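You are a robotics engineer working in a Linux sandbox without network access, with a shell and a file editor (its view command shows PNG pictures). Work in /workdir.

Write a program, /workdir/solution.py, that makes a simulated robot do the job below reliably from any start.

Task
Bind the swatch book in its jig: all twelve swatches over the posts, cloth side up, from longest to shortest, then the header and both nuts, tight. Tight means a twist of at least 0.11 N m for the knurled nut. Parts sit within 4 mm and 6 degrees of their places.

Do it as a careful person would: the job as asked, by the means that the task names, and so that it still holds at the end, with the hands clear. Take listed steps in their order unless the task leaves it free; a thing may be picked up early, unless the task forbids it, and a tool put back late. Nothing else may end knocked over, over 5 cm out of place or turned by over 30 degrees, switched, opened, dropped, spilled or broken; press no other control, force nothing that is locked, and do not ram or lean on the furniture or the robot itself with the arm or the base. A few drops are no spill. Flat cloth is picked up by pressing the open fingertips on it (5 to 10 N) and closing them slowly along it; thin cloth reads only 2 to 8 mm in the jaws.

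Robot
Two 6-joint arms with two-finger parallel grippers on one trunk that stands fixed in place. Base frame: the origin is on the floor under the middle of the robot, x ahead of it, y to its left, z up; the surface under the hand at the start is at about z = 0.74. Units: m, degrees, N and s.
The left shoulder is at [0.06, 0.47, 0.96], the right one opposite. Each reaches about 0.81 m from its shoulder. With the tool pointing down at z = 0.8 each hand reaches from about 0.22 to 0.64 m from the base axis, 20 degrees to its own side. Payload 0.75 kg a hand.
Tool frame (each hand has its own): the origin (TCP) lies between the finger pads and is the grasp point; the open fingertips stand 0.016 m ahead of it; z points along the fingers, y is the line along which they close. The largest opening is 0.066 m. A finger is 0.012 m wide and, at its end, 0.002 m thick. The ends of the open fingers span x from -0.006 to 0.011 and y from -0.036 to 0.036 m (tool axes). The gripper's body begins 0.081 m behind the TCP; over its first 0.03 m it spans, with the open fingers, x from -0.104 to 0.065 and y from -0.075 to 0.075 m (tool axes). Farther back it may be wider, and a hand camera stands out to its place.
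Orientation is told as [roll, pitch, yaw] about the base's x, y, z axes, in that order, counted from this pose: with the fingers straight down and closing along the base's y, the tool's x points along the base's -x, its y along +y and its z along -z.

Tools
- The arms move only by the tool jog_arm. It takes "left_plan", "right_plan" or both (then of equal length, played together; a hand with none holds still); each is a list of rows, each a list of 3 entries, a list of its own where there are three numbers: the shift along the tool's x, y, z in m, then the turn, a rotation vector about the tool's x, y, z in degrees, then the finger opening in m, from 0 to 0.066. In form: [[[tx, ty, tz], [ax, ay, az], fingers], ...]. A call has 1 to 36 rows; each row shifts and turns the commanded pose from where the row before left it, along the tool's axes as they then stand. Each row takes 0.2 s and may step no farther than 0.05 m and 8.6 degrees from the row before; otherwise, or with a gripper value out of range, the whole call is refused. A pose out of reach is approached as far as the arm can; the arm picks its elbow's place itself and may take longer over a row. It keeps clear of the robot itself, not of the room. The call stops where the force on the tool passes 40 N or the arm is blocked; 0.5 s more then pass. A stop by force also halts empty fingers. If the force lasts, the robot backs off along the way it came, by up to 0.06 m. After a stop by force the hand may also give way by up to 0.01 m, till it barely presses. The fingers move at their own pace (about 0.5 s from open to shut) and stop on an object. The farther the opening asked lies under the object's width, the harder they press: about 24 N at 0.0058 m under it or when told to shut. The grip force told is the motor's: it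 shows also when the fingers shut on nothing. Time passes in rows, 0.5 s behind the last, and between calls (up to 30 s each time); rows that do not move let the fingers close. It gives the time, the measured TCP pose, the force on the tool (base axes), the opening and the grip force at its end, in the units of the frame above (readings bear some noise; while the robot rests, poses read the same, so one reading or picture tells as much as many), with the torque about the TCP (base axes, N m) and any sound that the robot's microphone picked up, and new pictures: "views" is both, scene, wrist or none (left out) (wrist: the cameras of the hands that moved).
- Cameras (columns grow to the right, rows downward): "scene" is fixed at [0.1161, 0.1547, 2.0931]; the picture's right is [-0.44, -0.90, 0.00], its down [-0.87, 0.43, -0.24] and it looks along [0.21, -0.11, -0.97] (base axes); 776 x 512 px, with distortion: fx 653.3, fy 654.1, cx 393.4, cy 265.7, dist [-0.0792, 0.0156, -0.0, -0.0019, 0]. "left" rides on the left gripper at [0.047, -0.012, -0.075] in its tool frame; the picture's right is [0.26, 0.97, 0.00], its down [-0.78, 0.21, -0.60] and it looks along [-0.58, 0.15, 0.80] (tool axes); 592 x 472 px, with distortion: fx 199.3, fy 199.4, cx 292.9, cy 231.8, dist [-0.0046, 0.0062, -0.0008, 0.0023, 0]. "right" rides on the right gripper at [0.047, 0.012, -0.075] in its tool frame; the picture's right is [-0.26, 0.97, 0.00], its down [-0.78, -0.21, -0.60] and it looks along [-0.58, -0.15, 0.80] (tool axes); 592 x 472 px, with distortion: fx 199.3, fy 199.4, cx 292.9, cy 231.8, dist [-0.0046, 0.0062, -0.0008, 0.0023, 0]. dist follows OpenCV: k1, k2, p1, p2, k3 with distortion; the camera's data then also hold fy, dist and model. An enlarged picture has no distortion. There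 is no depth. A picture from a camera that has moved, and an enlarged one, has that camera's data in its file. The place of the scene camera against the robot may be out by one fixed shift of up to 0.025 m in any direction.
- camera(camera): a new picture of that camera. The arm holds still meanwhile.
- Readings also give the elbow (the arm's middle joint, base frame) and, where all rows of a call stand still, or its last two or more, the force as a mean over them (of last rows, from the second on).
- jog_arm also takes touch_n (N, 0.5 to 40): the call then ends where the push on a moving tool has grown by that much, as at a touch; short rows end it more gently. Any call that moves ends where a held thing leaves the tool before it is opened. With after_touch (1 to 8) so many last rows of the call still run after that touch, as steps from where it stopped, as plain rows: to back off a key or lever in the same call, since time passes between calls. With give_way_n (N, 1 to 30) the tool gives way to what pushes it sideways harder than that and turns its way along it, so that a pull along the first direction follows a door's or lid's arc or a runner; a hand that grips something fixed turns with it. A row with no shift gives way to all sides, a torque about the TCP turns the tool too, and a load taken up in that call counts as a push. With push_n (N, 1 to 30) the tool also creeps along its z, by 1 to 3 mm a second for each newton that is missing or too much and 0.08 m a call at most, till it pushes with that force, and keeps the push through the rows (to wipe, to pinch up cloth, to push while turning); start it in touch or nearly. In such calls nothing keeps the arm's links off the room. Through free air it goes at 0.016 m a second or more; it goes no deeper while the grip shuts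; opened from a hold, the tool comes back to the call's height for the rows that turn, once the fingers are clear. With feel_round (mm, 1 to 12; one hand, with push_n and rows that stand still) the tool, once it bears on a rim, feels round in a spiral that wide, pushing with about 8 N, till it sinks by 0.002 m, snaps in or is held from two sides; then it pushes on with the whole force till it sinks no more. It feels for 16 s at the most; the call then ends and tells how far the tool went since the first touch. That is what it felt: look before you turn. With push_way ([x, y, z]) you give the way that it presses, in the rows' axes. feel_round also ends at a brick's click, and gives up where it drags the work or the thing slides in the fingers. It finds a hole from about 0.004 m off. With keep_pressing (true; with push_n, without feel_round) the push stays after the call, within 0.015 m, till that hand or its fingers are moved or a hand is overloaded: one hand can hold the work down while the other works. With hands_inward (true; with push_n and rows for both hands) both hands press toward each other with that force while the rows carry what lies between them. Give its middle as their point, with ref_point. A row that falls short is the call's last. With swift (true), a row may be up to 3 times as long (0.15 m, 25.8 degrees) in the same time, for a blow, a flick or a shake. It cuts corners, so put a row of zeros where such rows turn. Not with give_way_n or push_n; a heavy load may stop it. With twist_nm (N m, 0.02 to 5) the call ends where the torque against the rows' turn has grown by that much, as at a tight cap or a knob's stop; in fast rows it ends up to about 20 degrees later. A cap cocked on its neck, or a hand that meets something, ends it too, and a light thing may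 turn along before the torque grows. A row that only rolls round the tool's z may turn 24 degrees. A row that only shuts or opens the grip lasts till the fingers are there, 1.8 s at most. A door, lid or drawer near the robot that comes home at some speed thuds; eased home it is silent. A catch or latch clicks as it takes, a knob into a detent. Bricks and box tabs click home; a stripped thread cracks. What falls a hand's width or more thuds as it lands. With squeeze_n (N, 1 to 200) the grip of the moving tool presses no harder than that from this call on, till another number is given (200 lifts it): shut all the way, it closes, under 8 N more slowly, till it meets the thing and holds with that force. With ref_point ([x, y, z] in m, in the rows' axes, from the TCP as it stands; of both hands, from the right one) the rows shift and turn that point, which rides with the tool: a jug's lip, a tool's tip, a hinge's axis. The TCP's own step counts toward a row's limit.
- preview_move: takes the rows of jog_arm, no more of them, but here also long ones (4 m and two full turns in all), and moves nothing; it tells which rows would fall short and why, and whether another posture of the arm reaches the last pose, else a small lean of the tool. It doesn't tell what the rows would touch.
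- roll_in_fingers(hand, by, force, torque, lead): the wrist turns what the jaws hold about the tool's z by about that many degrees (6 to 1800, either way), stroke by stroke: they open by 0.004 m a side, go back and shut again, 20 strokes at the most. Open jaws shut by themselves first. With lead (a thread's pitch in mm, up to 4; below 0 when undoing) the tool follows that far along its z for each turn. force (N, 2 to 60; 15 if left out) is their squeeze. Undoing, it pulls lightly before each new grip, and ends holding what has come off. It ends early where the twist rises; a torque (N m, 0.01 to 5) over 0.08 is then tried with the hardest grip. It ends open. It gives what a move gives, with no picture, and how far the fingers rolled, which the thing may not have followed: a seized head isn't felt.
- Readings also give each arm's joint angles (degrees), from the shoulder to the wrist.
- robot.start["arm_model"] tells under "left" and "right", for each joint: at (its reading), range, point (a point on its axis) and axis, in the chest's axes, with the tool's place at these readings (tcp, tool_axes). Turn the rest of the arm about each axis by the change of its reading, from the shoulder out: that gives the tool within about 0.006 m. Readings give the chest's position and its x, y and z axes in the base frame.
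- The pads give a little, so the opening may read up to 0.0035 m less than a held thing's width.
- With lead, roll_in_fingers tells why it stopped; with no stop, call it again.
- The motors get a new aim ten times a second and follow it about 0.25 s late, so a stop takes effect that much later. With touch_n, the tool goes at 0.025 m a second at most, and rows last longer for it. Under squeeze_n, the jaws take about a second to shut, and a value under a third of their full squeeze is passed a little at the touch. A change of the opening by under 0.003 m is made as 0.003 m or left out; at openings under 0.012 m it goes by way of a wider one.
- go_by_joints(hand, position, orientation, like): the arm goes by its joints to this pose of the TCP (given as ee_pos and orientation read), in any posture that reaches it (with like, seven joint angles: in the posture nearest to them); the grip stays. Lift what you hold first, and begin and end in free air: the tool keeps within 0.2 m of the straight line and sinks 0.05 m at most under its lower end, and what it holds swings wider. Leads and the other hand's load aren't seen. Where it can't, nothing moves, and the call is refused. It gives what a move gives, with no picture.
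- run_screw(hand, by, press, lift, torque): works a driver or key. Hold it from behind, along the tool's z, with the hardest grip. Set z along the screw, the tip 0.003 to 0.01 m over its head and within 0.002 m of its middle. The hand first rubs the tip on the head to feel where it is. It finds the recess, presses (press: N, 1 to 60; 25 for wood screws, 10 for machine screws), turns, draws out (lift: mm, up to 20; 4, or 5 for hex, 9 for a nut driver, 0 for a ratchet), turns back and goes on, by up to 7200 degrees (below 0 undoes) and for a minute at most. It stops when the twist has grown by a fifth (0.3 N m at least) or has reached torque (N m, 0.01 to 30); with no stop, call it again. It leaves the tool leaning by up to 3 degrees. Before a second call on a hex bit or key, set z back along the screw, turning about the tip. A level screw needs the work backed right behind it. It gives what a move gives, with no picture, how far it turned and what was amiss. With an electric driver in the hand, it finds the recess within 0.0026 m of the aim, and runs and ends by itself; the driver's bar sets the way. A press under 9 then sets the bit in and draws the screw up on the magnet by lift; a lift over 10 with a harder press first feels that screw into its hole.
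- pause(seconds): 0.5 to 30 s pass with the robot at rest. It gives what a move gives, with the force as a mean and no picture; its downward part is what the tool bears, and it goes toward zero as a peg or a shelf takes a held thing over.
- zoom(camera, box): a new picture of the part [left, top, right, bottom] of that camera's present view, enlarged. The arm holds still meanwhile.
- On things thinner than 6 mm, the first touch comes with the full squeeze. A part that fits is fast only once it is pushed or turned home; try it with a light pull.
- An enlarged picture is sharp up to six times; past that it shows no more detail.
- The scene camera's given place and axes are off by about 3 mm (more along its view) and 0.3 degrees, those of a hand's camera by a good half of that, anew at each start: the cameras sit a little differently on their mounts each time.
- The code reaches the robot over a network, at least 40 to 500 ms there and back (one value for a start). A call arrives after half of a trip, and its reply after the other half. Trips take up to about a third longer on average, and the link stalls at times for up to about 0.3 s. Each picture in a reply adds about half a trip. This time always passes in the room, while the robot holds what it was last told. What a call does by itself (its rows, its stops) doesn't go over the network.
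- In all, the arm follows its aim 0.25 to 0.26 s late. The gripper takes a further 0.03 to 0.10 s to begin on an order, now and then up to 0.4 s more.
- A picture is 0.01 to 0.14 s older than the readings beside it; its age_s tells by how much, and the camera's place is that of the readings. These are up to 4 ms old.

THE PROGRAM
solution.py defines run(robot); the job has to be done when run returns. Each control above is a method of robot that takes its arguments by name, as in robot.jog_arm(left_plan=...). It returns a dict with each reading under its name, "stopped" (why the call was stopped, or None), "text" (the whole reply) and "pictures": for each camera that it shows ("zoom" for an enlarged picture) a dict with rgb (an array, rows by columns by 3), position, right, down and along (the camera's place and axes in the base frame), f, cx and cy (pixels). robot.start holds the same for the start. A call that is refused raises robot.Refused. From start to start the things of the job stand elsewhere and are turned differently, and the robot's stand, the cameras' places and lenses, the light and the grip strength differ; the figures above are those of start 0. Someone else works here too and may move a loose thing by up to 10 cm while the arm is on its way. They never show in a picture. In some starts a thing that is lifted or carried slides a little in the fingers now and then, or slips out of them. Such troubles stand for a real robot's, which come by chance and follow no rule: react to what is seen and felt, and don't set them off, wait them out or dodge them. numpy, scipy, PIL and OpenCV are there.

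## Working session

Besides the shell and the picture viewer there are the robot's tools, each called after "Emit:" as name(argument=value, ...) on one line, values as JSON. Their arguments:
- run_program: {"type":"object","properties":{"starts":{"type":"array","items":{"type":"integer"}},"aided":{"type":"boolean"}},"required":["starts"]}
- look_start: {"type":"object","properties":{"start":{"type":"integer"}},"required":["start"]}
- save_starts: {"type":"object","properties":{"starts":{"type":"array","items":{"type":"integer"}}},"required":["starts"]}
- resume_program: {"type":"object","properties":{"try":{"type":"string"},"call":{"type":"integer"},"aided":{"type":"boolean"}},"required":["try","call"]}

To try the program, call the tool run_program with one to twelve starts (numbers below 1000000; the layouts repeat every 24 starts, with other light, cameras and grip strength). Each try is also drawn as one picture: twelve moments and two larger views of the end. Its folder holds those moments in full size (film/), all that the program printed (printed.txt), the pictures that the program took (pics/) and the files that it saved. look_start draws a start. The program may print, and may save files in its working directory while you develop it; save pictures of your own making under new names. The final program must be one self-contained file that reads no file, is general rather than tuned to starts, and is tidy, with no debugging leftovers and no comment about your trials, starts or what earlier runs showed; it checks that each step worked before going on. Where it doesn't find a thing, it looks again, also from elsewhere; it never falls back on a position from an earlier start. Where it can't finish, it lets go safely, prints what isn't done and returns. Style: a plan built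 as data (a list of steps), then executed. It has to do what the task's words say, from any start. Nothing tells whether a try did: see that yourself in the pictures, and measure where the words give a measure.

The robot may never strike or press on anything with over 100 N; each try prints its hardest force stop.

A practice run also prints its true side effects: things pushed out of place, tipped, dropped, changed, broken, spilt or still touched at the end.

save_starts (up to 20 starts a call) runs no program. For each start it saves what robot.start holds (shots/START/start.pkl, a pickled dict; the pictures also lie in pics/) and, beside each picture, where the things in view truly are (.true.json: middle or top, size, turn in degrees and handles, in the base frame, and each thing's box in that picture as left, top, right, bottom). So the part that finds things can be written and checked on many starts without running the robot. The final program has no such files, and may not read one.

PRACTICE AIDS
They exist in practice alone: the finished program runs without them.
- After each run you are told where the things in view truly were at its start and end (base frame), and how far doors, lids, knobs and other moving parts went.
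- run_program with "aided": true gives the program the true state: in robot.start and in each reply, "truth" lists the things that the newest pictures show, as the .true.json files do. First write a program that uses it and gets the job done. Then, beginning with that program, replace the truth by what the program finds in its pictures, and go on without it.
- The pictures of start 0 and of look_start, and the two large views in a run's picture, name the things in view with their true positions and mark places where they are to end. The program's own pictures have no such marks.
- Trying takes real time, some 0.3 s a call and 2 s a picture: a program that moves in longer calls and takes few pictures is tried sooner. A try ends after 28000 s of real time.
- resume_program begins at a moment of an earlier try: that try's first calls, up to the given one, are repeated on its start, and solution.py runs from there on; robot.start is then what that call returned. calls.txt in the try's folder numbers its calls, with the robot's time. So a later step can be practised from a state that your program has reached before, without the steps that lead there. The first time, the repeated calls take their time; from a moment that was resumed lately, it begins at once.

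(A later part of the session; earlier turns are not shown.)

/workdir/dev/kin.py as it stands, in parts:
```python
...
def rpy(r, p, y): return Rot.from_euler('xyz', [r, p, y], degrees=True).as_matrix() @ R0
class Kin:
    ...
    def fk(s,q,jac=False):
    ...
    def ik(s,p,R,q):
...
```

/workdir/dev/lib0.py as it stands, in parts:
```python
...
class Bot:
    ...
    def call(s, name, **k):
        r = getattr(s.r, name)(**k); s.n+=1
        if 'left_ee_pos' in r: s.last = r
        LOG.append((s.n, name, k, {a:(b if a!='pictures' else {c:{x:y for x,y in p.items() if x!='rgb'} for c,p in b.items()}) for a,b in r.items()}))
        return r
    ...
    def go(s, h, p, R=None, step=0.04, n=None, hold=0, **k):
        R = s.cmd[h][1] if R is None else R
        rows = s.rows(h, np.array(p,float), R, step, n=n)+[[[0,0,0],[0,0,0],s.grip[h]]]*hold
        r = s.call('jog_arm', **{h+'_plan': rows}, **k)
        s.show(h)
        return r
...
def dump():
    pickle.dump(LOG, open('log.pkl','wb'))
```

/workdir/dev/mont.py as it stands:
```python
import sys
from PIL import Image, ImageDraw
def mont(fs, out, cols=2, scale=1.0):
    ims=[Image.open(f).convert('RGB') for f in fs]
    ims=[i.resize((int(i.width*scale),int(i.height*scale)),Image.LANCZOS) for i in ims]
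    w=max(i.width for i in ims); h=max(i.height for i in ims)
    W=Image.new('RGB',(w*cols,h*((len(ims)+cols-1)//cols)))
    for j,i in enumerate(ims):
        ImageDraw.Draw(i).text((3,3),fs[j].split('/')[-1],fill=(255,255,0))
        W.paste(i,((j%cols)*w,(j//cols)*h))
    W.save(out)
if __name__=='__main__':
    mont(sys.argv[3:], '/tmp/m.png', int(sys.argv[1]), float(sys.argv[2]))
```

```bash
cd /workdir; cat > dev/pic.py <<'EOF'
import json, numpy as np, cv2
from PIL import Image
def load(path):
    d=json.load(open(path.replace('.png','.json')))
    for k in ('position','right','down','along','dist'):
        if k in d: d[k]=np.array(d[k],float)
    d['rgb']=np.array(Image.open(path).convert('RGB'))
    return d
def proj(p,X):
    X=np.asarray(X,float); C=(X-p['position'])@np.array([p['right'],p['down'],p['along']]).T
    x=C[...,0]/C[...,2]; y=C[...,1]/C[...,2]
    if 'dist' in p:
        k1,k2,p1,p2,k3=p['dist']; r=x*x+y*y; g=1+k1*r+k2*r*r+k3*r**3
        x,y=x*g+2*p1*x*y+p2*(r+2*x*x), y*g+p1*(r+2*y*y)+2*p2*x*y
    return np.stack([x*p['f']+p['cx'], y*p.get('fy',p['f'])+p['cy']],-1)
def ortho(p,c,yaw,half,res):
    u=np.arange(-half[0],half[0],res)+res/2; v=np.arange(-half[1],half[1],res)+res/2
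    U,V=np.meshgrid(u,v); a=np.radians(yaw)
    ex=np.array([np.cos(a),np.sin(a),0]); ey=np.array([np.sin(a),-np.cos(a),0])
    X=np.array(c)+U[...,None]*ex+V[...,None]*ey
    m=proj(p,X).astype(np.float32)
    return cv2.remap(p['rgb'],m[...,0],m[...,1],cv2.INTER_CUBIC)
EOF
cat > /tmp/a.py <<'EOF'
import sys; sys.path.insert(0,'/workdir/dev')
from pic import *
d='/workdir/runs/003_start1/pics/'
a=ortho(load(d+'007_zoom.png'),[0.53,-0.019,0.759],-89,(0.06,0.07),0.0002)
b=ortho(load(d+'006_zoom.png'),[0.242,0.123,0.75],-149,(0.06,0.07),0.0002)
c=ortho(load(d+'004_zoom.png'),[0.42,0.12,0.75],-88,(0.075,0.175),0.0005)
W=np.hstack([a,b,c])
for x in range(0,W.shape[1],50): W[:8,x]=255
for y in range(0,W.shape[0],50): W[y,:8]=255
Image.fromarray(W).save('/tmp/m.png')
EOF
python3 /tmp/a.py
```

```text
(no output)
```

View /tmp/m.png

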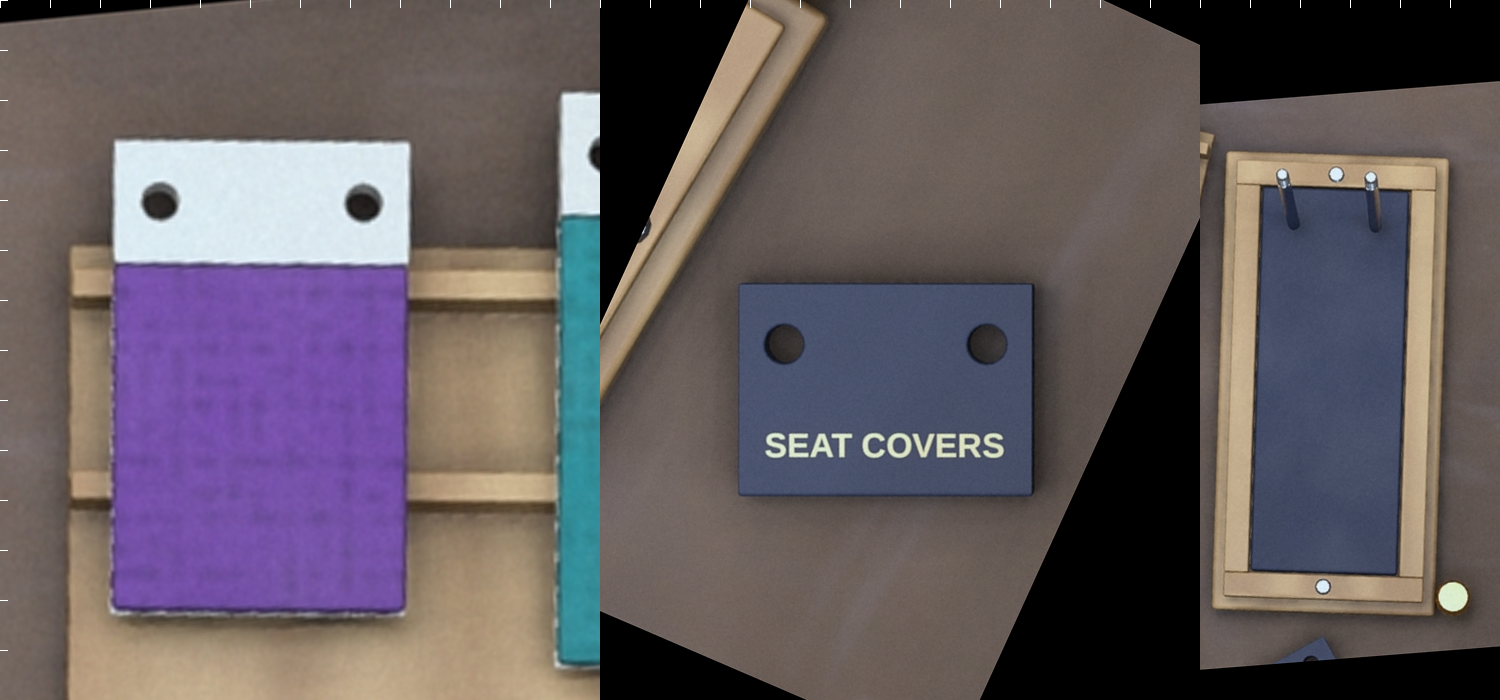

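```bash
cd /workdir; cat dev/lib0.py dev/kin.py > solution.py; cat >> solution.py <<'EOF'
def run(robot):
    b = Bot(robot); b.show=lambda h:None
    try:
        b.go('left', [0.35,0.45,0.95], rpy(0,0,0))
        b.go('right', [0.42,0.12,0.93], rpy(0,0,0), views='wrist')
        b.call('zoom', camera='right', box=[190,70,400,240])
        b.go('right', [0.44,0.12,0.87], rpy(0,0,0), views='wrist')
        b.call('zoom', camera='right', box=[190,70,400,240])
        b.go('right', [0.475,0.12,0.86], rpy(0,0,0), views='wrist')
        b.call('zoom', camera='right', box=[190,70,400,240])
        K=Kin(robot.start,'right')
        q0=K.ik(*b.cmd['right'], np.radians(np.array(b.last['right_joint angles'])[K.idx]))
        for j in range(6):
            amp=[0.8,2.2,1.5,2.5,2.5,2.5][j]
            for f in [1,0.5,0,-0.5,-1,-0.5,0,0.5,1,0]:
                q=q0.copy(); q[j]+=np.radians(amp*f)
                p,R=K.fk(q)
                b.go('right',p,R,n=2,hold=0,**({'views':'wrist'} if f in (1,0,-1) else {}))
    finally:
        dump()
EOF
```

```text
(no output)
```

Emit:
run_program(starts=[1])

```text
start 1: the program crashed; ended at 8 s after 8 calls; force stops 0; side effects: none; picture: runs/006_start1/film.png
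truly, at the start (base frame, m): black swatch middle [0.346, -0.02, 0.756], turned -89.0 degrees; brown swatch middle [0.363, 0.43, 0.756], turned -101.0 degrees; red swatch middle [0.347, -0.108, 0.756], turned -89.0 degrees; orange swatch middle [0.346, 0.343, 0.756], turned -101.0 degrees; yellow swatch middle [0.348, -0.196, 0.756], turned -89.0 degrees; green swatch middle [0.329, 0.257, 0.756], turned -101.0 degrees; teal swatch middle [0.522, -0.107, 0.756], turned -89.0 degrees; blue swatch middle [0.518, 0.31, 0.756], turned -101.0 degrees; purple swatch middle [0.521, -0.019, 0.756], turned -89.0 degrees; pink swatch middle [0.523, -0.195, 0.756], turned -89.0 degrees; beige swatch middle [0.535, 0.396, 0.756], turned -101.0 degrees; white swatch middle [0.501, 0.224, 0.756], turned -101.0 degrees; book header middle [0.242, 0.123, 0.745], turned -149.0 degrees; knurled nut middle [0.298, 0.056, 0.748], turned 30.0 degrees; knurled nut middle [0.623, 0.375, 0.748], turned -79.0 degrees; ribbed board middle [0.432, 0.327, 0.747], turned -101.0 degrees
truly, at the end (base frame, m): black swatch middle [0.346, -0.02, 0.756], turned -89.0 degrees; brown swatch middle [0.363, 0.43, 0.756], turned -101.0 degrees; red swatch middle [0.347, -0.108, 0.756], turned -89.0 degrees; orange swatch middle [0.346, 0.343, 0.756], turned -101.0 degrees; yellow swatch middle [0.348, -0.196, 0.756], turned -89.0 degrees; green swatch middle [0.329, 0.257, 0.756], turned -101.0 degrees; teal swatch middle [0.522, -0.107, 0.756], turned -89.0 degrees; blue swatch middle [0.518, 0.31, 0.756], turned -101.0 degrees; purple swatch middle [0.521, -0.019, 0.756], turned -89.0 degrees; pink swatch middle [0.523, -0.195, 0.756], turned -89.0 degrees; beige swatch middle [0.535, 0.396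, 0.756], turned -101.0 degrees; white swatch middle [0.501, 0.224, 0.756], turned -101.0 degrees; book header middle [0.242, 0.123, 0.745], turned -149.0 degrees; knurled nut middle [0.298, 0.056, 0.748], turned 30.0 degrees; knurled nut middle [0.623, 0.375, 0.748], turned -79.0 degrees; swatch book back middle [0.402, 0.12, 0.791], turned -90.0 degrees
Traceback (most recent call last):
  File "solution.py", line 85, in run
    b.go('right',p,R,n=2,hold=0,**({'views':'wrist'} if f in (1,0,-1) else {}))
    ~~~~^^^^^^^^^^^^^^^^^^^^^^^^^^^^^^^^^^^^^^^^^^^^^^^^^^^^^^^^^^^^^^^^^^^^^^^
  File "solution.py", line 33, in go
    r = s.call('jog_arm', **{h+'_plan': rows}, **k)
  File "solution.py", line 16, in call
    r = getattr(s.r, name)(**k); s.n+=1
Refused: row 1 steps farther than a row can; nothing moved
```

```bash
cd /workdir; d=$(ls -d runs/* | tail -1); echo $d; d=$d/pics; ls $d | grep png | tr '\n' ' '; python3 dev/mont.py 2 1 $d/00[2-7]*.png
```

```text
runs/006_start1
000_left.png 000_right.png 000_scene.png 002_right.png 003_zoom.png 004_right.png 006_zoom.png 007_right.png 008_zoom.png 
```

View /tmp/m.png

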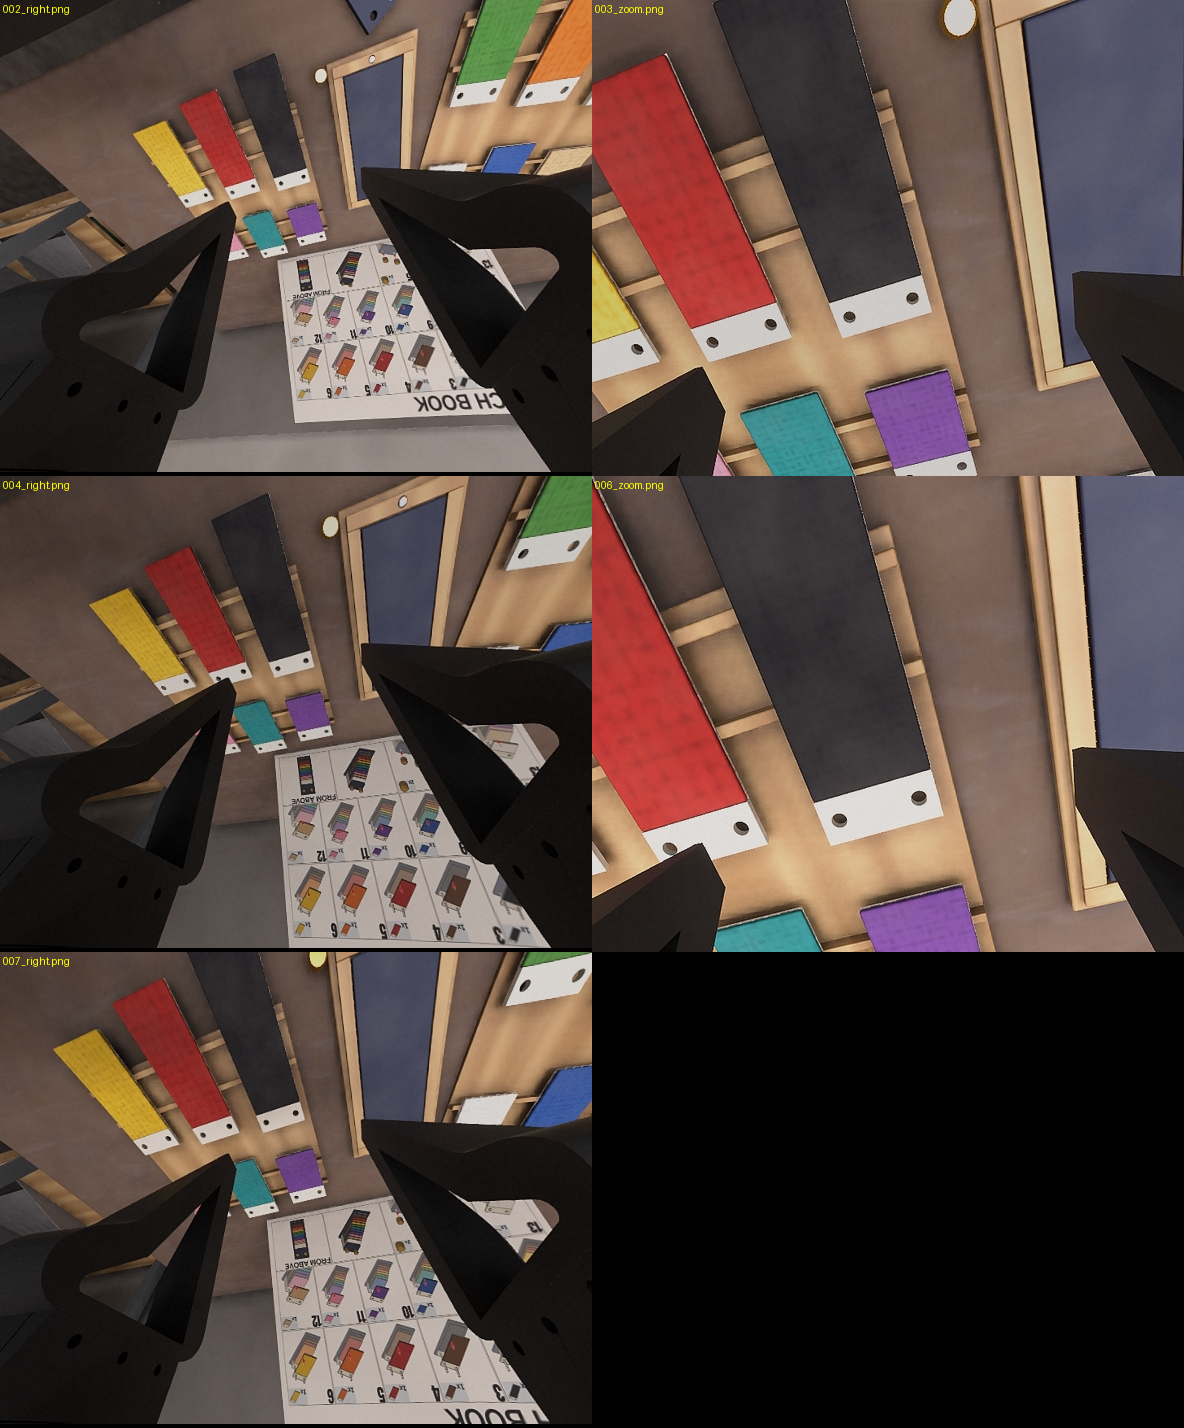

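```bash
cd /workdir; python3 - <<'EOF'
import pickle, json, numpy as np
L=pickle.load(open('runs/006_start1/log.pkl','rb'))
for n,name,k,r in L[:8]:
    print(n,name,r.get('right_ee_pos'),r.get('right_orientation'),r.get('right_joint angles'),r['stopped'], [l for l in r['text'].split('\n') if not l.startswith(('left_','right_','chest','time'))])
for s in range(24):
    d=pickle.load(open(f'shots/{s}/start.pkl','rb'))
    m=d['arm_model']
    T={}
    for c in ['scene','left','right']:
        for t in json.load(open(f'shots/{s}/pics/000_{c}.true.json'))['things']:
            T[(t['name'],tuple(t['centre']))]=t
    j=[(t['centre'],t['size'],t['yaw'],t['foot_top_z']) for t in T.values() if 'back' in t['name'] or 'jig' in t['name']]
    print(s,d['chest position'],m['left']['point'][1],m['right']['point'][1],d['pictures']['scene']['position'],d['pictures']['scene']['rgb'].shape,d['pictures']['left']['f'],j)
EOF
```

```text
1 jog_arm [0.2731, -0.0921, 1.0688] [-0.8, 0.5, 0.1] [60.5, 15.9, 0.0, 67.2, 0.1, 97.9, 60.4] None ["left joints allow a turn about the tool's z of: [170.0, -170.0]"]
2 jog_arm [0.3394, 0.0056, 1.0051] [-0.5, 0.3, 0.3] [59.6, 53.4, 0.0, 14.4, 0.1, 112.9, 59.3] None ['right hand out of reach, approached as far as the arm can: row 4 (row 4: the arm is stretched; short by 0.011 m and 0.0 degrees)', "right joints allow a turn about the tool's z of: [110.0, -230.0]"]
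3 zoom None None None None ['2.80 times; it has an f, cx and cy of its own']
4 jog_arm [0.3597, 0.0053, 0.9332] [-1.6, 1.0, 0.1] [57.7, 50.7, 0.0, 33.8, 0.1, 97.4, 57.6] None ["right joints allow a turn about the tool's z of: [110.0, -230.0]"]
5 zoom None None None None ['2.80 times; it has an f, cx and cy of its own']
6 jog_arm [0.3916, 0.0031, 0.9359] [-0.4, 0.4, -0.1] [54.9, 60.3, 0.0, 14.4, 0.1, 105.8, 55.0] None ['right hand out of reach, approached as far as the arm can: row 1 (row 1: the arm is stretched; short by 0.005 m and 0.0 degrees)', "right joints allow a turn about the tool's z of: [120.0, -230.0]"]
7 zoom None None None None ['2.80 times; it has an f, cx and cy of its own']
0 [0.0, -0.0, 0.9602] [0.06, 0.47, 0.0] [0.06, -0.47, 0.0] [0.1161 0.1547 2.0931] (512, 776, 3) 199.3 []
1 [-0.0001, -0.0001, 0.96] [0.06, 0.47, 0.0] [0.06, -0.47, 0.0] [0.1911 0.0691 1.7643] (512, 776, 3) 199.3 []
2 [-0.0002, 0.0, 0.9601] [0.06, 0.47, 0.0] [0.06, -0.47, 0.0] [0.0446 0.0849 2.0847] (512, 776, 3) 199.3 []
3 [-0.0001, 0.0, 0.9601] [0.06, 0.47, 0.0] [0.06, -0.47, 0.0] [ 0.2788 -0.1593  1.7352] (512, 776, 3) 199.3 []
4 [-0.0001, 0.0, 0.9598] [0.06, 0.47, 0.0] [0.06, -0.47, 0.0] [0.0217 0.3647 2.0459] (512, 776, 3) 199.3 []
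5 [0.0001, 0.0001, 0.96] [0.06, 0.47, 0.0] [0.06, -0.47, 0.0] [0.2133 0.2555 1.7528] (512, 776, 3) 199.3 []
6 [-0.0, 0.0, 0.9598] [0.06, 0.47, 0.0] [0.06, -0.47, 0.0] [0.2873 0.0949 1.788 ] (512, 776, 3) 199.3 [([0.452, 0.07, 0.791], [0.072, 0.188, 0.084], -90.0, [0.749, 0.833])]
7 [0.0001, -0.0001, 0.9601] [0.06, 0.47, 0.0] [0.06, -0.47, 0.0] [0.1233 0.1707 2.1175] (512, 776, 3) 199.3 []
8 [0.0001, 0.0001, 0.96] [0.06, 0.47, 0.0] [0.06, -0.47, 0.0] [0.2667 0.1124 1.7605] (512, 776, 3) 199.3 []
9 [0.0, 0.0001, 0.9599] [0.06, 0.47, 0.0] [0.06, -0.47, 0.0] [ 0.3282 -0.1078  1.7646] (512, 776, 3) 199.3 [([0.502, 0.07, 0.791], [0.072, 0.188, 0.084], -90.0, [0.749, 0.833])]
10 [0.0001, -0.0, 0.9601] [0.06, 0.47, 0.0] [0.06, -0.47, 0.0] [0.2152 0.453  2.0493] (512, 776, 3) 199.3 []
11 [-0.0001, -0.0001, 0.9604] [0.06, 0.47, 0.0] [0.06, -0.47, 0.0] [0.2743 0.3323 1.7504] (512, 776, 3) 199.3 [([0.452, 0.12, 0.791], [0.072, 0.188, 0.084], -90.0, [0.749, 0.833])]
12 [-0.0001, -0.0001, 0.9602] [0.06, 0.47, 0.0] [0.06, -0.47, 0.0] [0.1109 0.2193 2.0783] (512, 776, 3) 199.3 []
13 [-0.0, 0.0, 0.96] [0.06, 0.47, 0.0] [0.06, -0.47, 0.0] [0.1925 0.1655 1.7348] (512, 776, 3) 199.3 [([0.452, 0.02, 0.791], [0.072, 0.188, 0.084], -90.0, [0.749, 0.833])]
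14 [0.0001, 0.0002, 0.9601] [0.06, 0.47, 0.0] [0.06, -0.47, 0.0] [0.2575 0.2053 1.7138] (512, 776, 3) 199.3 []
15 [-0.0001, 0.0001, 0.96] [0.06, 0.47, 0.0] [0.06, -0.47, 0.0] [0.3022 0.2481 1.7605] (512, 776, 3) 199.3 []
16 [-0.0, 0.0001, 0.96] [0.06, 0.47, 0.0] [0.06, -0.47, 0.0] [0.2462 0.0478 1.7628] (512, 776, 3) 199.3 [([0.452, 0.02, 0.791], [0.072, 0.188, 0.084], -90.0, [0.749, 0.833])]
17 [0.0002, -0.0001, 0.9599] [0.06, 0.47, 0.0] [0.06, -0.47, 0.0] [ 0.3356 -0.5406  1.4664] (512, 776, 3) 199.3 [([0.502, 0.12, 0.791], [0.072, 0.188, 0.084], -90.0, [0.749, 0.833])]
18 [-0.0001, 0.0, 0.9601] [0.06, 0.47, 0.0] [0.06, -0.47, 0.0] [ 0.239  -0.1738  1.7609] (512, 776, 3) 199.3 [([0.402, -0.03, 0.791], [0.072, 0.188, 0.084], -90.0, [0.749, 0.833])]
19 [0.0, -0.0001, 0.9601] [0.06, 0.47, 0.0] [0.06, -0.47, 0.0] [0.2262 0.0134 1.759 ] (512, 776, 3) 199.3 [([0.402, 0.07, 0.791], [0.072, 0.188, 0.084], -90.0, [0.749, 0.833])]
20 [0.0001, 0.0002, 0.9601] [0.06, 0.47, 0.0] [0.06, -0.47, 0.0] [ 0.0659 -0.3613  1.5868] (512, 776, 3) 199.3 []
21 [0.0, -0.0, 0.9601] [0.06, 0.47, 0.0] [0.06, -0.47, 0.0] [0.1024 0.3444 2.0466] (512, 776, 3) 199.3 [([0.452, 0.07, 0.791], [0.072, 0.188, 0.084], -90.0, [0.749, 0.833])]
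22 [-0.0, 0.0001, 0.9599] [0.06, 0.47, 0.0] [0.06, -0.47, 0.0] [0.0954 0.1277 2.0863] (512, 776, 3) 199.3 []
23 [0.0001, 0.0001, 0.9599] [0.06, 0.47, 0.0] [0.06, -0.47, 0.0] [0.2385 0.0765 1.7663] (512, 776, 3) 199.3 []
```

```bash
cd /workdir
cat > dev/vis.py <<'EOF'
import numpy as np, cv2
from scipy.spatial.transform import Rotation as Rot
def unit(v):
    v=np.asarray(v,float); return v/np.linalg.norm(v,axis=-1,keepdims=True)
def frame(R=None,p=(0,0,0)):
    T=np.eye(4); T[:3,3]=p
    if R is not None: T[:3,:3]=R
    return T
def turn(v): return Rot.from_rotvec(v).as_matrix()
def flat(x,y,z,yaw): return frame(turn([0,0,yaw]),[x,y,z])
def apply(T,P): return np.asarray(P)@T[:3,:3].T+T[:3,3]
inv=np.linalg.inv
def nudge(T,d): return T@frame(turn(d[3:6]),d[:3])
def diff(A,B):
    D=inv(A)@B
    return np.r_[D[:3,3],Rot.from_matrix(D[:3,:3]).as_rotvec()]
class View:
    def __init__(s,p):
        s.rgb=p['rgb']; s.img=p['rgb'].astype(np.float32)
        s.f=np.array([p['f'],p.get('fy',p['f'])]); s.c=np.array([p['cx'],p['cy']])
        s.dist=np.array(p.get('dist',np.zeros(5)),float)
        s.T=frame(Rot.from_matrix(np.array([p['right'],p['down'],p['along']]).T).as_matrix(),p['position'])
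        s.h,s.w=s.rgb.shape[:2]
    def pix(s,C):
        z=np.maximum(C[...,2],1e-3); x=C[...,0]/z; y=C[...,1]/z
        k1,k2,p1,p2,k3=s.dist; r=np.minimum(x*x+y*y,5); g=1+k1*r+k2*r*r+k3*r**3
        return np.stack([x*g+2*p1*x*y+p2*(r+2*x*x), y*g+p1*(r+2*y*y)+2*p2*x*y],-1)*s.f+s.c
    def project(s,X): return s.pix(apply(inv(s.T),X))
    def inside(s,u,m=2): return (u[...,0]>m)&(u[...,0]<s.w-1-m)&(u[...,1]>m)&(u[...,1]<s.h-1-m)
    def sample(s,u,img=None):
        u=np.asarray(u,np.float32); sh=u.shape[:-1]; u=u.reshape(sh[0],-1,2)
        img=s.img if img is None else img
        return cv2.remap(img,u[...,0],u[...,1],cv2.INTER_LINEAR,borderMode=cv2.BORDER_REPLICATE).reshape(sh+img.shape[2:])
def seg(a,b,out,n):
    a,b=np.array(a,float),np.array(b,float); t=(np.arange(n)+.5)/n
    return np.c_[a+t[:,None]*(b-a),np.tile(unit(b-a),(n,1)),np.tile(out,(n,1))]
def ring(c,r,n,sign):
    a=(np.arange(n)+.5)*2*np.pi/n; e=np.c_[np.cos(a),np.sin(a),0*a]
    return np.c_[np.array(c)+r*e,np.c_[-e[:,1],e[:,0],0*a],sign*e]
def head_edges():
    w=.029;a=.012;b=-.012;m=.002
    return np.vstack([seg([a,-w+m,0],[a,w-m,0],[1,0,0],20),seg([b,-w+m,0],[b,w-m,0],[-1,0,0],20),
      seg([b+m,w,0],[a-m,w,0],[0,1,0],10),seg([b+m,-w,0],[a-m,-w,0],[0,-1,0],10),
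      ring([0,.02,0],.00365,12,-1),ring([0,-.02,0],.00365,12,-1)])
def find_edges(v,E,Tc,reach,chan):
    """E in object frame, Tc object->camera"""
    u=v.pix(apply(Tc,E[:,:3])); t=unit(v.pix(apply(Tc,E[:,:3]+1e-4*E[:,3:6]))-u)
    n=np.c_[-t[:,1],t[:,0]]; n*=np.sign(((v.pix(apply(Tc,E[:,:3]+1e-4*E[:,6:9]))-u)*n).sum(1))[:,None]
    s=np.arange(-reach-2,reach+2.01,.5)
    prof=sum(v.sample(u[:,None]+s[None,:,None]*n[:,None]+k*t[:,None],chan) for k in(-1,0,1))/3
    g=(prof[:,:-2]-prof[:,2:]); g=(g[:,:-2]+2*g[:,1:-1]+g[:,2:])/4; s=s[2:-2]
    k=np.argmax((g*np.exp(-.5*(s/reach)**2))[:,1:-1],1)+1; i=np.arange(len(k))
    a,b,c=g[i,k-1],g[i,k],g[i,k+1]
    off=s[k]+.5*np.clip(.5*(a-c)/np.minimum(a-2*b+c,-1e-6),-1,1)
    ok=v.inside(u,reach)&(b>5)
    return u+off[:,None]*n,n,ok,b
EOF
cat > /tmp/a.py <<'EOF'
import sys; sys.path.insert(0,'/workdir/dev')
from pic import load
from vis import *
from PIL import Image
import json
np.set_printoptions(precision=2, suppress=True, linewidth=200)
th=json.load(open('/workdir/shots/1/pics/000_scene.true.json'))['things']
def pose(t):
    T=flat(*t['centre'][:2],.759,np.radians(t['yaw']+90)); return T@frame(None,[t['size'][1]/2-.012,0,0])
ims=[]
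for f in ['005_start1/pics/001_right','005_start1/pics/003_right','005_start1/pics/004_left','005_start1/pics/006_left','006_start1/pics/004_right','006_start1/pics/007_right']:
    v=View(load('/workdir/runs/'+f+'.png')); im=v.rgb.copy()
    for t in th:
        if 'swatch' in t['name']:
            for u in v.project(apply(pose(t),head_edges()[:,:3])):
                if v.inside(u): im[int(u[1]+.5),int(u[0]+.5)]=(255,0,255)
    ims.append(im[:330])
Image.fromarray(np.vstack([np.hstack(ims[i:i+2]) for i in (0,2,4)])).save('/tmp/m.png')
EOF
python3 /tmp/a.py
```

```text
(no output)
```

View /tmp/m.png

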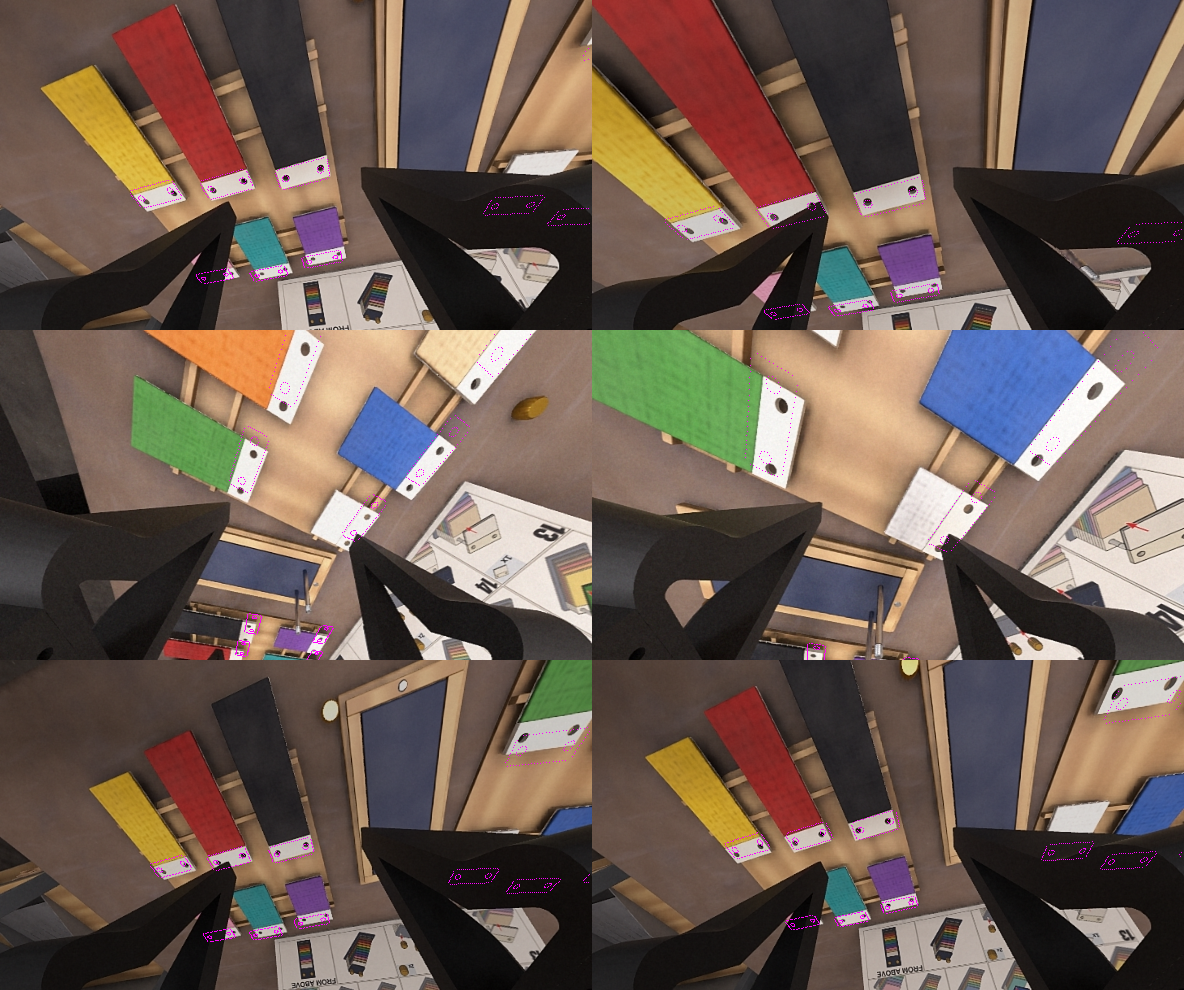

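```bash
cd /workdir; cat >> dev/vis.py <<'EOF'
def ortho(v,T,half,res,img=None):
    xs=np.arange(-half[0],half[0],res); ys=np.arange(-half[1],half[1],res)
    G=np.stack(list(np.meshgrid(xs,ys,indexing='ij'))+[np.zeros((len(xs),len(ys)))],-1)
    C=apply(inv(v.T)@T,G); u=v.pix(C)
    return v.sample(u,img),apply(T,G),v.inside(u)&(C[...,2]>0.02)
def find_heads(v,T,half,res=.001):
    chan=v.img.min(2)
    im,G,ok=ortho(v,T,half,res,chan)
    im=cv2.GaussianBlur(im,(0,0),.0008/res)
    r=.0062/res
    ringmin=np.min([np.roll(im,(int(round(r*np.cos(a))),int(round(r*np.sin(a)))),(0,1)) for a in np.arange(8)*np.pi/4],0)
    resp=cv2.GaussianBlur((ringmin-im)/(ringmin+20)*ok,(0,0),.0008/res)
    pk=np.argwhere((resp==cv2.dilate(resp,np.ones((7,7))))&(resp>.08)&(ringmin>70))
    out=[]
    for i,a in enumerate(pk):
        for b in pk[:i]:
            d=np.linalg.norm(a-b)*res
            if abs(d-.04)>.007: continue
            line=np.array([im[tuple(np.round(a+t*(b-a)).astype(int))] for t in np.linspace(.25,.75,7)])
            lvl=(ringmin[tuple(a)]+ringmin[tuple(b)])/2
            if line.min()<.85*lvl: continue
            A,B=G[tuple(a)],G[tuple(b)]; y=unit(A-B); z=T[:3,2]
            out.append(frame(np.c_[np.cross(y,z),y,z],(A+B)/2))
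    return out
def fit(v,E,T0,chan,sig=(.02,.02,.02,.1,.1,.1),reaches=(6,4,3,2,2)):
    Tc=inv(v.T)@T0; P=Tc.copy(); W=1/np.array(sig)
    for reach in reaches:
        m,n,ok,st=find_edges(v,E,Tc,reach,chan)
        for it in range(4):
            res=lambda T:((v.pix(apply(T,E[:,:3]))-m)*n).sum(1)
            r=res(Tc); J=np.array([(res(nudge(Tc,d*1e-5))-r)/1e-5 for d in np.eye(6)]).T
            w=ok/(1+(r/(reach/4))**2)**2/.5**2
            H=J.T@(w[:,None]*J)+np.diag(W**2)
            Tc=nudge(Tc,-np.linalg.solve(H,J.T@(w*r)+W**2*diff(P,Tc)))
    good=ok&(abs(res(Tc))<1)
    return v.T@Tc,good,m,H
EOF
cat dev/lib0.py dev/kin.py > solution.py; cat >> solution.py <<'EOF'
def run(robot):
    b = Bot(robot); b.show=lambda h:None
    rng=np.random.default_rng(0)
    th={t['name']:np.array(t['centre']) for t in robot.start['truth']}
    try:
      for h,sg,c in (('left',1,(th['orange swatch']+th['blue swatch'])/2),('right',-1,(th['red swatch']+th['teal swatch'])/2)):
        K=Kin(robot.start,h); sh=np.array([0.06,0.47*sg,0.96])
        n=0
        while n<26:
            yaw=rng.uniform(-70,70); lean=rng.choice([0,0,15,30]); roll=rng.uniform(-8,8)
            R=rpy(roll,-lean,yaw)
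            tgt=c+rng.uniform(-1,1,3)*[0.06,0.06,0]
            p=tgt-R[:,2]*rng.uniform(0.11,0.2)+R[:,0]*0.02
            if p[2]<0.885 or np.linalg.norm(p-R[:,2]*0.2-sh)>0.59: continue
            b.go(h,p,R,views='wrist'); n+=1
        b.go(h,[c[0]-0.06,c[1],0.89],rpy(0,-10,0),views='wrist')
        q0=K.ik(*b.cmd[h], np.radians(np.array(b.last[h+'_joint angles'])[K.idx]))
        for j in range(6):
            amp=[1.5,2.5,2.5,3,3,3][j]
            for f in [1,0.5,0,-0.5,-1,-0.5,0]:
                q=q0.copy(); q[j]+=np.radians(amp*f)
                p,R=K.fk(q)
                b.go(h,p,R,n=2,hold=0,**({'views':'wrist'} if f==0 else {}))
        b.go(h,[0.3,0.45*sg,0.95],rpy(0,0,0))
      b.call('camera',camera='scene')
    finally:
        dump()
EOF
```

```text
(no output)
```

Emit:
run_program(starts=[0,6], aided=true)

```text
start 0: the program ran to its end; ended at 247 s after 141 calls; force stops 0; side effects: none; picture: runs/007_start0/film.png
truly, at the start (base frame, m): black swatch middle [0.356, -0.136, 0.756], turned -88.0 degrees; brown swatch middle [0.369, 0.341, 0.756], turned -85.0 degrees; red swatch middle [0.359, -0.224, 0.756], turned -88.0 degrees; orange swatch middle [0.376, 0.253, 0.756], turned -85.0 degrees; yellow swatch middle [0.361, -0.312, 0.756], turned -88.0 degrees; green swatch middle [0.384, 0.166, 0.756], turned -85.0 degrees; teal swatch middle [0.534, -0.218, 0.756], turned -88.0 degrees; blue swatch middle [0.551, 0.269, 0.756], turned -85.0 degrees; purple swatch middle [0.531, -0.131, 0.756], turned -88.0 degrees; pink swatch middle [0.536, -0.306, 0.756], turned -88.0 degrees; beige swatch middle [0.543, 0.357, 0.756], turned -85.0 degrees; white swatch middle [0.558, 0.181, 0.756], turned -85.0 degrees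; book header middle [0.63, -0.1, 0.745], turned -56.0 degrees; knurled nut middle [0.633, 0.242, 0.748], turned -74.0 degrees; knurled nut middle [0.617, 0.023, 0.748], turned 77.0 degrees; ribbed board middle [0.446, -0.221, 0.747], turned -88.0 degrees
truly, at the end (base frame, m): black swatch middle [0.356, -0.136, 0.756], turned -88.0 degrees; brown swatch middle [0.369, 0.341, 0.756], turned -85.0 degrees; red swatch middle [0.359, -0.224, 0.756], turned -88.0 degrees; orange swatch middle [0.376, 0.253, 0.756], turned -85.0 degrees; yellow swatch middle [0.361, -0.312, 0.756], turned -88.0 degrees; green swatch middle [0.384, 0.166, 0.756], turned -85.0 degrees; teal swatch middle [0.534, -0.218, 0.756], turned -88.0 degrees; blue swatch middle [0.551, 0.269, 0.756], turned -85.0 degrees; purple swatch middle [0.531, -0.131, 0.756], turned -88.0 degrees; pink swatch middle [0.536, -0.306, 0.756], turned -88.0 degrees; beige swatch middle [0.543, 0.357, 0.756], turned -85.0 degrees; white swatch middle [0.558, 0.181, 0.756], turned -85.0 degrees; book header middle [0.63, -0.1, 0.745], turned -56.0 degrees; knurled nut middle [0.633, 0.242, 0.748], turned -74.0 degrees; knurled nut middle [0.617, 0.023, 0.748], turned 77.0 degrees; ribbed board middle [0.464, 0.261, 0.747], turned -85.0 degrees

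start 6: the program ran to its end; ended at 230 s after 141 calls; force stops 0; side effects: none; picture: runs/007_start6/film.png
truly, at the start (base frame, m): black swatch middle [0.372, -0.071, 0.756], turned -100.0 degrees; brown swatch middle [0.365, 0.39, 0.756], turned -75.0 degrees; red swatch middle [0.357, -0.158, 0.756], turned -100.0 degrees; orange swatch middle [0.388, 0.305, 0.756], turned -75.0 degrees; yellow swatch middle [0.341, -0.244, 0.756], turned -100.0 degrees; green swatch middle [0.411, 0.22, 0.756], turned -75.0 degrees; teal swatch middle [0.529, -0.188, 0.756], turned -100.0 degrees; blue swatch middle [0.557, 0.35, 0.756], turned -75.0 degrees; purple swatch middle [0.544, -0.102, 0.756], turned -100.0 degrees; pink swatch middle [0.513, -0.275, 0.756], turned -100.0 degrees; beige swatch middle [0.534, 0.435, 0.756], turned -75.0 degrees; white swatch middle [0.58, 0.265, 0.756], turned -75.0 degrees; book header middle [0.303, 0.038, 0.745], turned 132.0 degrees; knurled nut middle [0.574, 0.019, 0.748], turned -156.0 degrees; knurled nut middle [0.613, 0.037, 0.748], turned 49.0 degrees; swatch book back middle [0.452, 0.07, 0.791], turned -90.0 degrees
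truly, at the end (base frame, m): black swatch middle [0.372, -0.071, 0.756], turned -100.0 degrees; brown swatch middle [0.365, 0.39, 0.756], turned -75.0 degrees; red swatch middle [0.357, -0.158, 0.756], turned -100.0 degrees; orange swatch middle [0.388, 0.305, 0.756], turned -75.0 degrees; yellow swatch middle [0.341, -0.244, 0.756], turned -100.0 degrees; green swatch middle [0.411, 0.22, 0.756], turned -75.0 degrees; teal swatch middle [0.529, -0.188, 0.756], turned -100.0 degrees; blue swatch middle [0.557, 0.35, 0.756], turned -75.0 degrees; purple swatch middle [0.544, -0.102, 0.756], turned -100.0 degrees; pink swatch middle [0.513, -0.275, 0.756], turned -100.0 degrees; beige swatch middle [0.534, 0.435, 0.756], turned -75.0 degrees; white swatch middle [0.58, 0.265, 0.756], turned -75.0 degrees; book header middle [0.303, 0.038, 0.745], turned 132.0 degrees; knurled nut middle [0.574, 0.019, 0.748], turned -156.0 degrees; knurled nut middle [0.613, 0.037, 0.748], turned 49.0 degrees; ribbed board middle [0.473, 0.327, 0.747], turned -75.0 degrees
```

```bash
cd /workdir; ls runs; tail -3 runs/*_start0/calls.txt; ls runs/*_start0/pics | grep png | tr '\n' ' '
```

```text
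003_start1
004_start1
005_start1
006_start1
007_start0
007_start6
139 244.2 s jog_arm
140 246.5 s jog_arm
141 246.8 s camera
000_left.png 000_right.png 000_scene.png 001_left.png 002_left.png 003_left.png 005_left.png 006_left.png 008_left.png 009_left.png 011_left.png 012_left.png 014_left.png 015_left.png 017_left.png 018_left.png 019_left.png 021_left.png 022_left.png 023_left.png 025_left.png 026_left.png 027_left.png 029_left.png 030_left.png 032_left.png 033_left.png 034_left.png 036_left.png 037_left.png 041_left.png 045_left.png 049_left.png 054_left.png 058_left.png 062_left.png 066_left.png 071_left.png 074_left.png 079_left.png 083_left.png 087_left.png 090_right.png 091_right.png 092_right.png 094_right.png 095_right.png 096_right.png 098_right.png 099_right.png 100_right.png 101_right.png 103_right.png 104_right.png 105_right.png 106_right.png 108_right.png 109_right.png 110_right.png 111_right.png 113_right.png 114_right.png 116_right.png 117_right.png 118_right.png 119_right.png 121_right.png 122_right.png 123_right.png 126_right.png 131_right.png 134_right.png 139_right.png 142_right.png 146_right.png 150_right.png 154_right.png 157_right.png 162_right.png 165_right.png 169_right.png 172_scene.png 
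```

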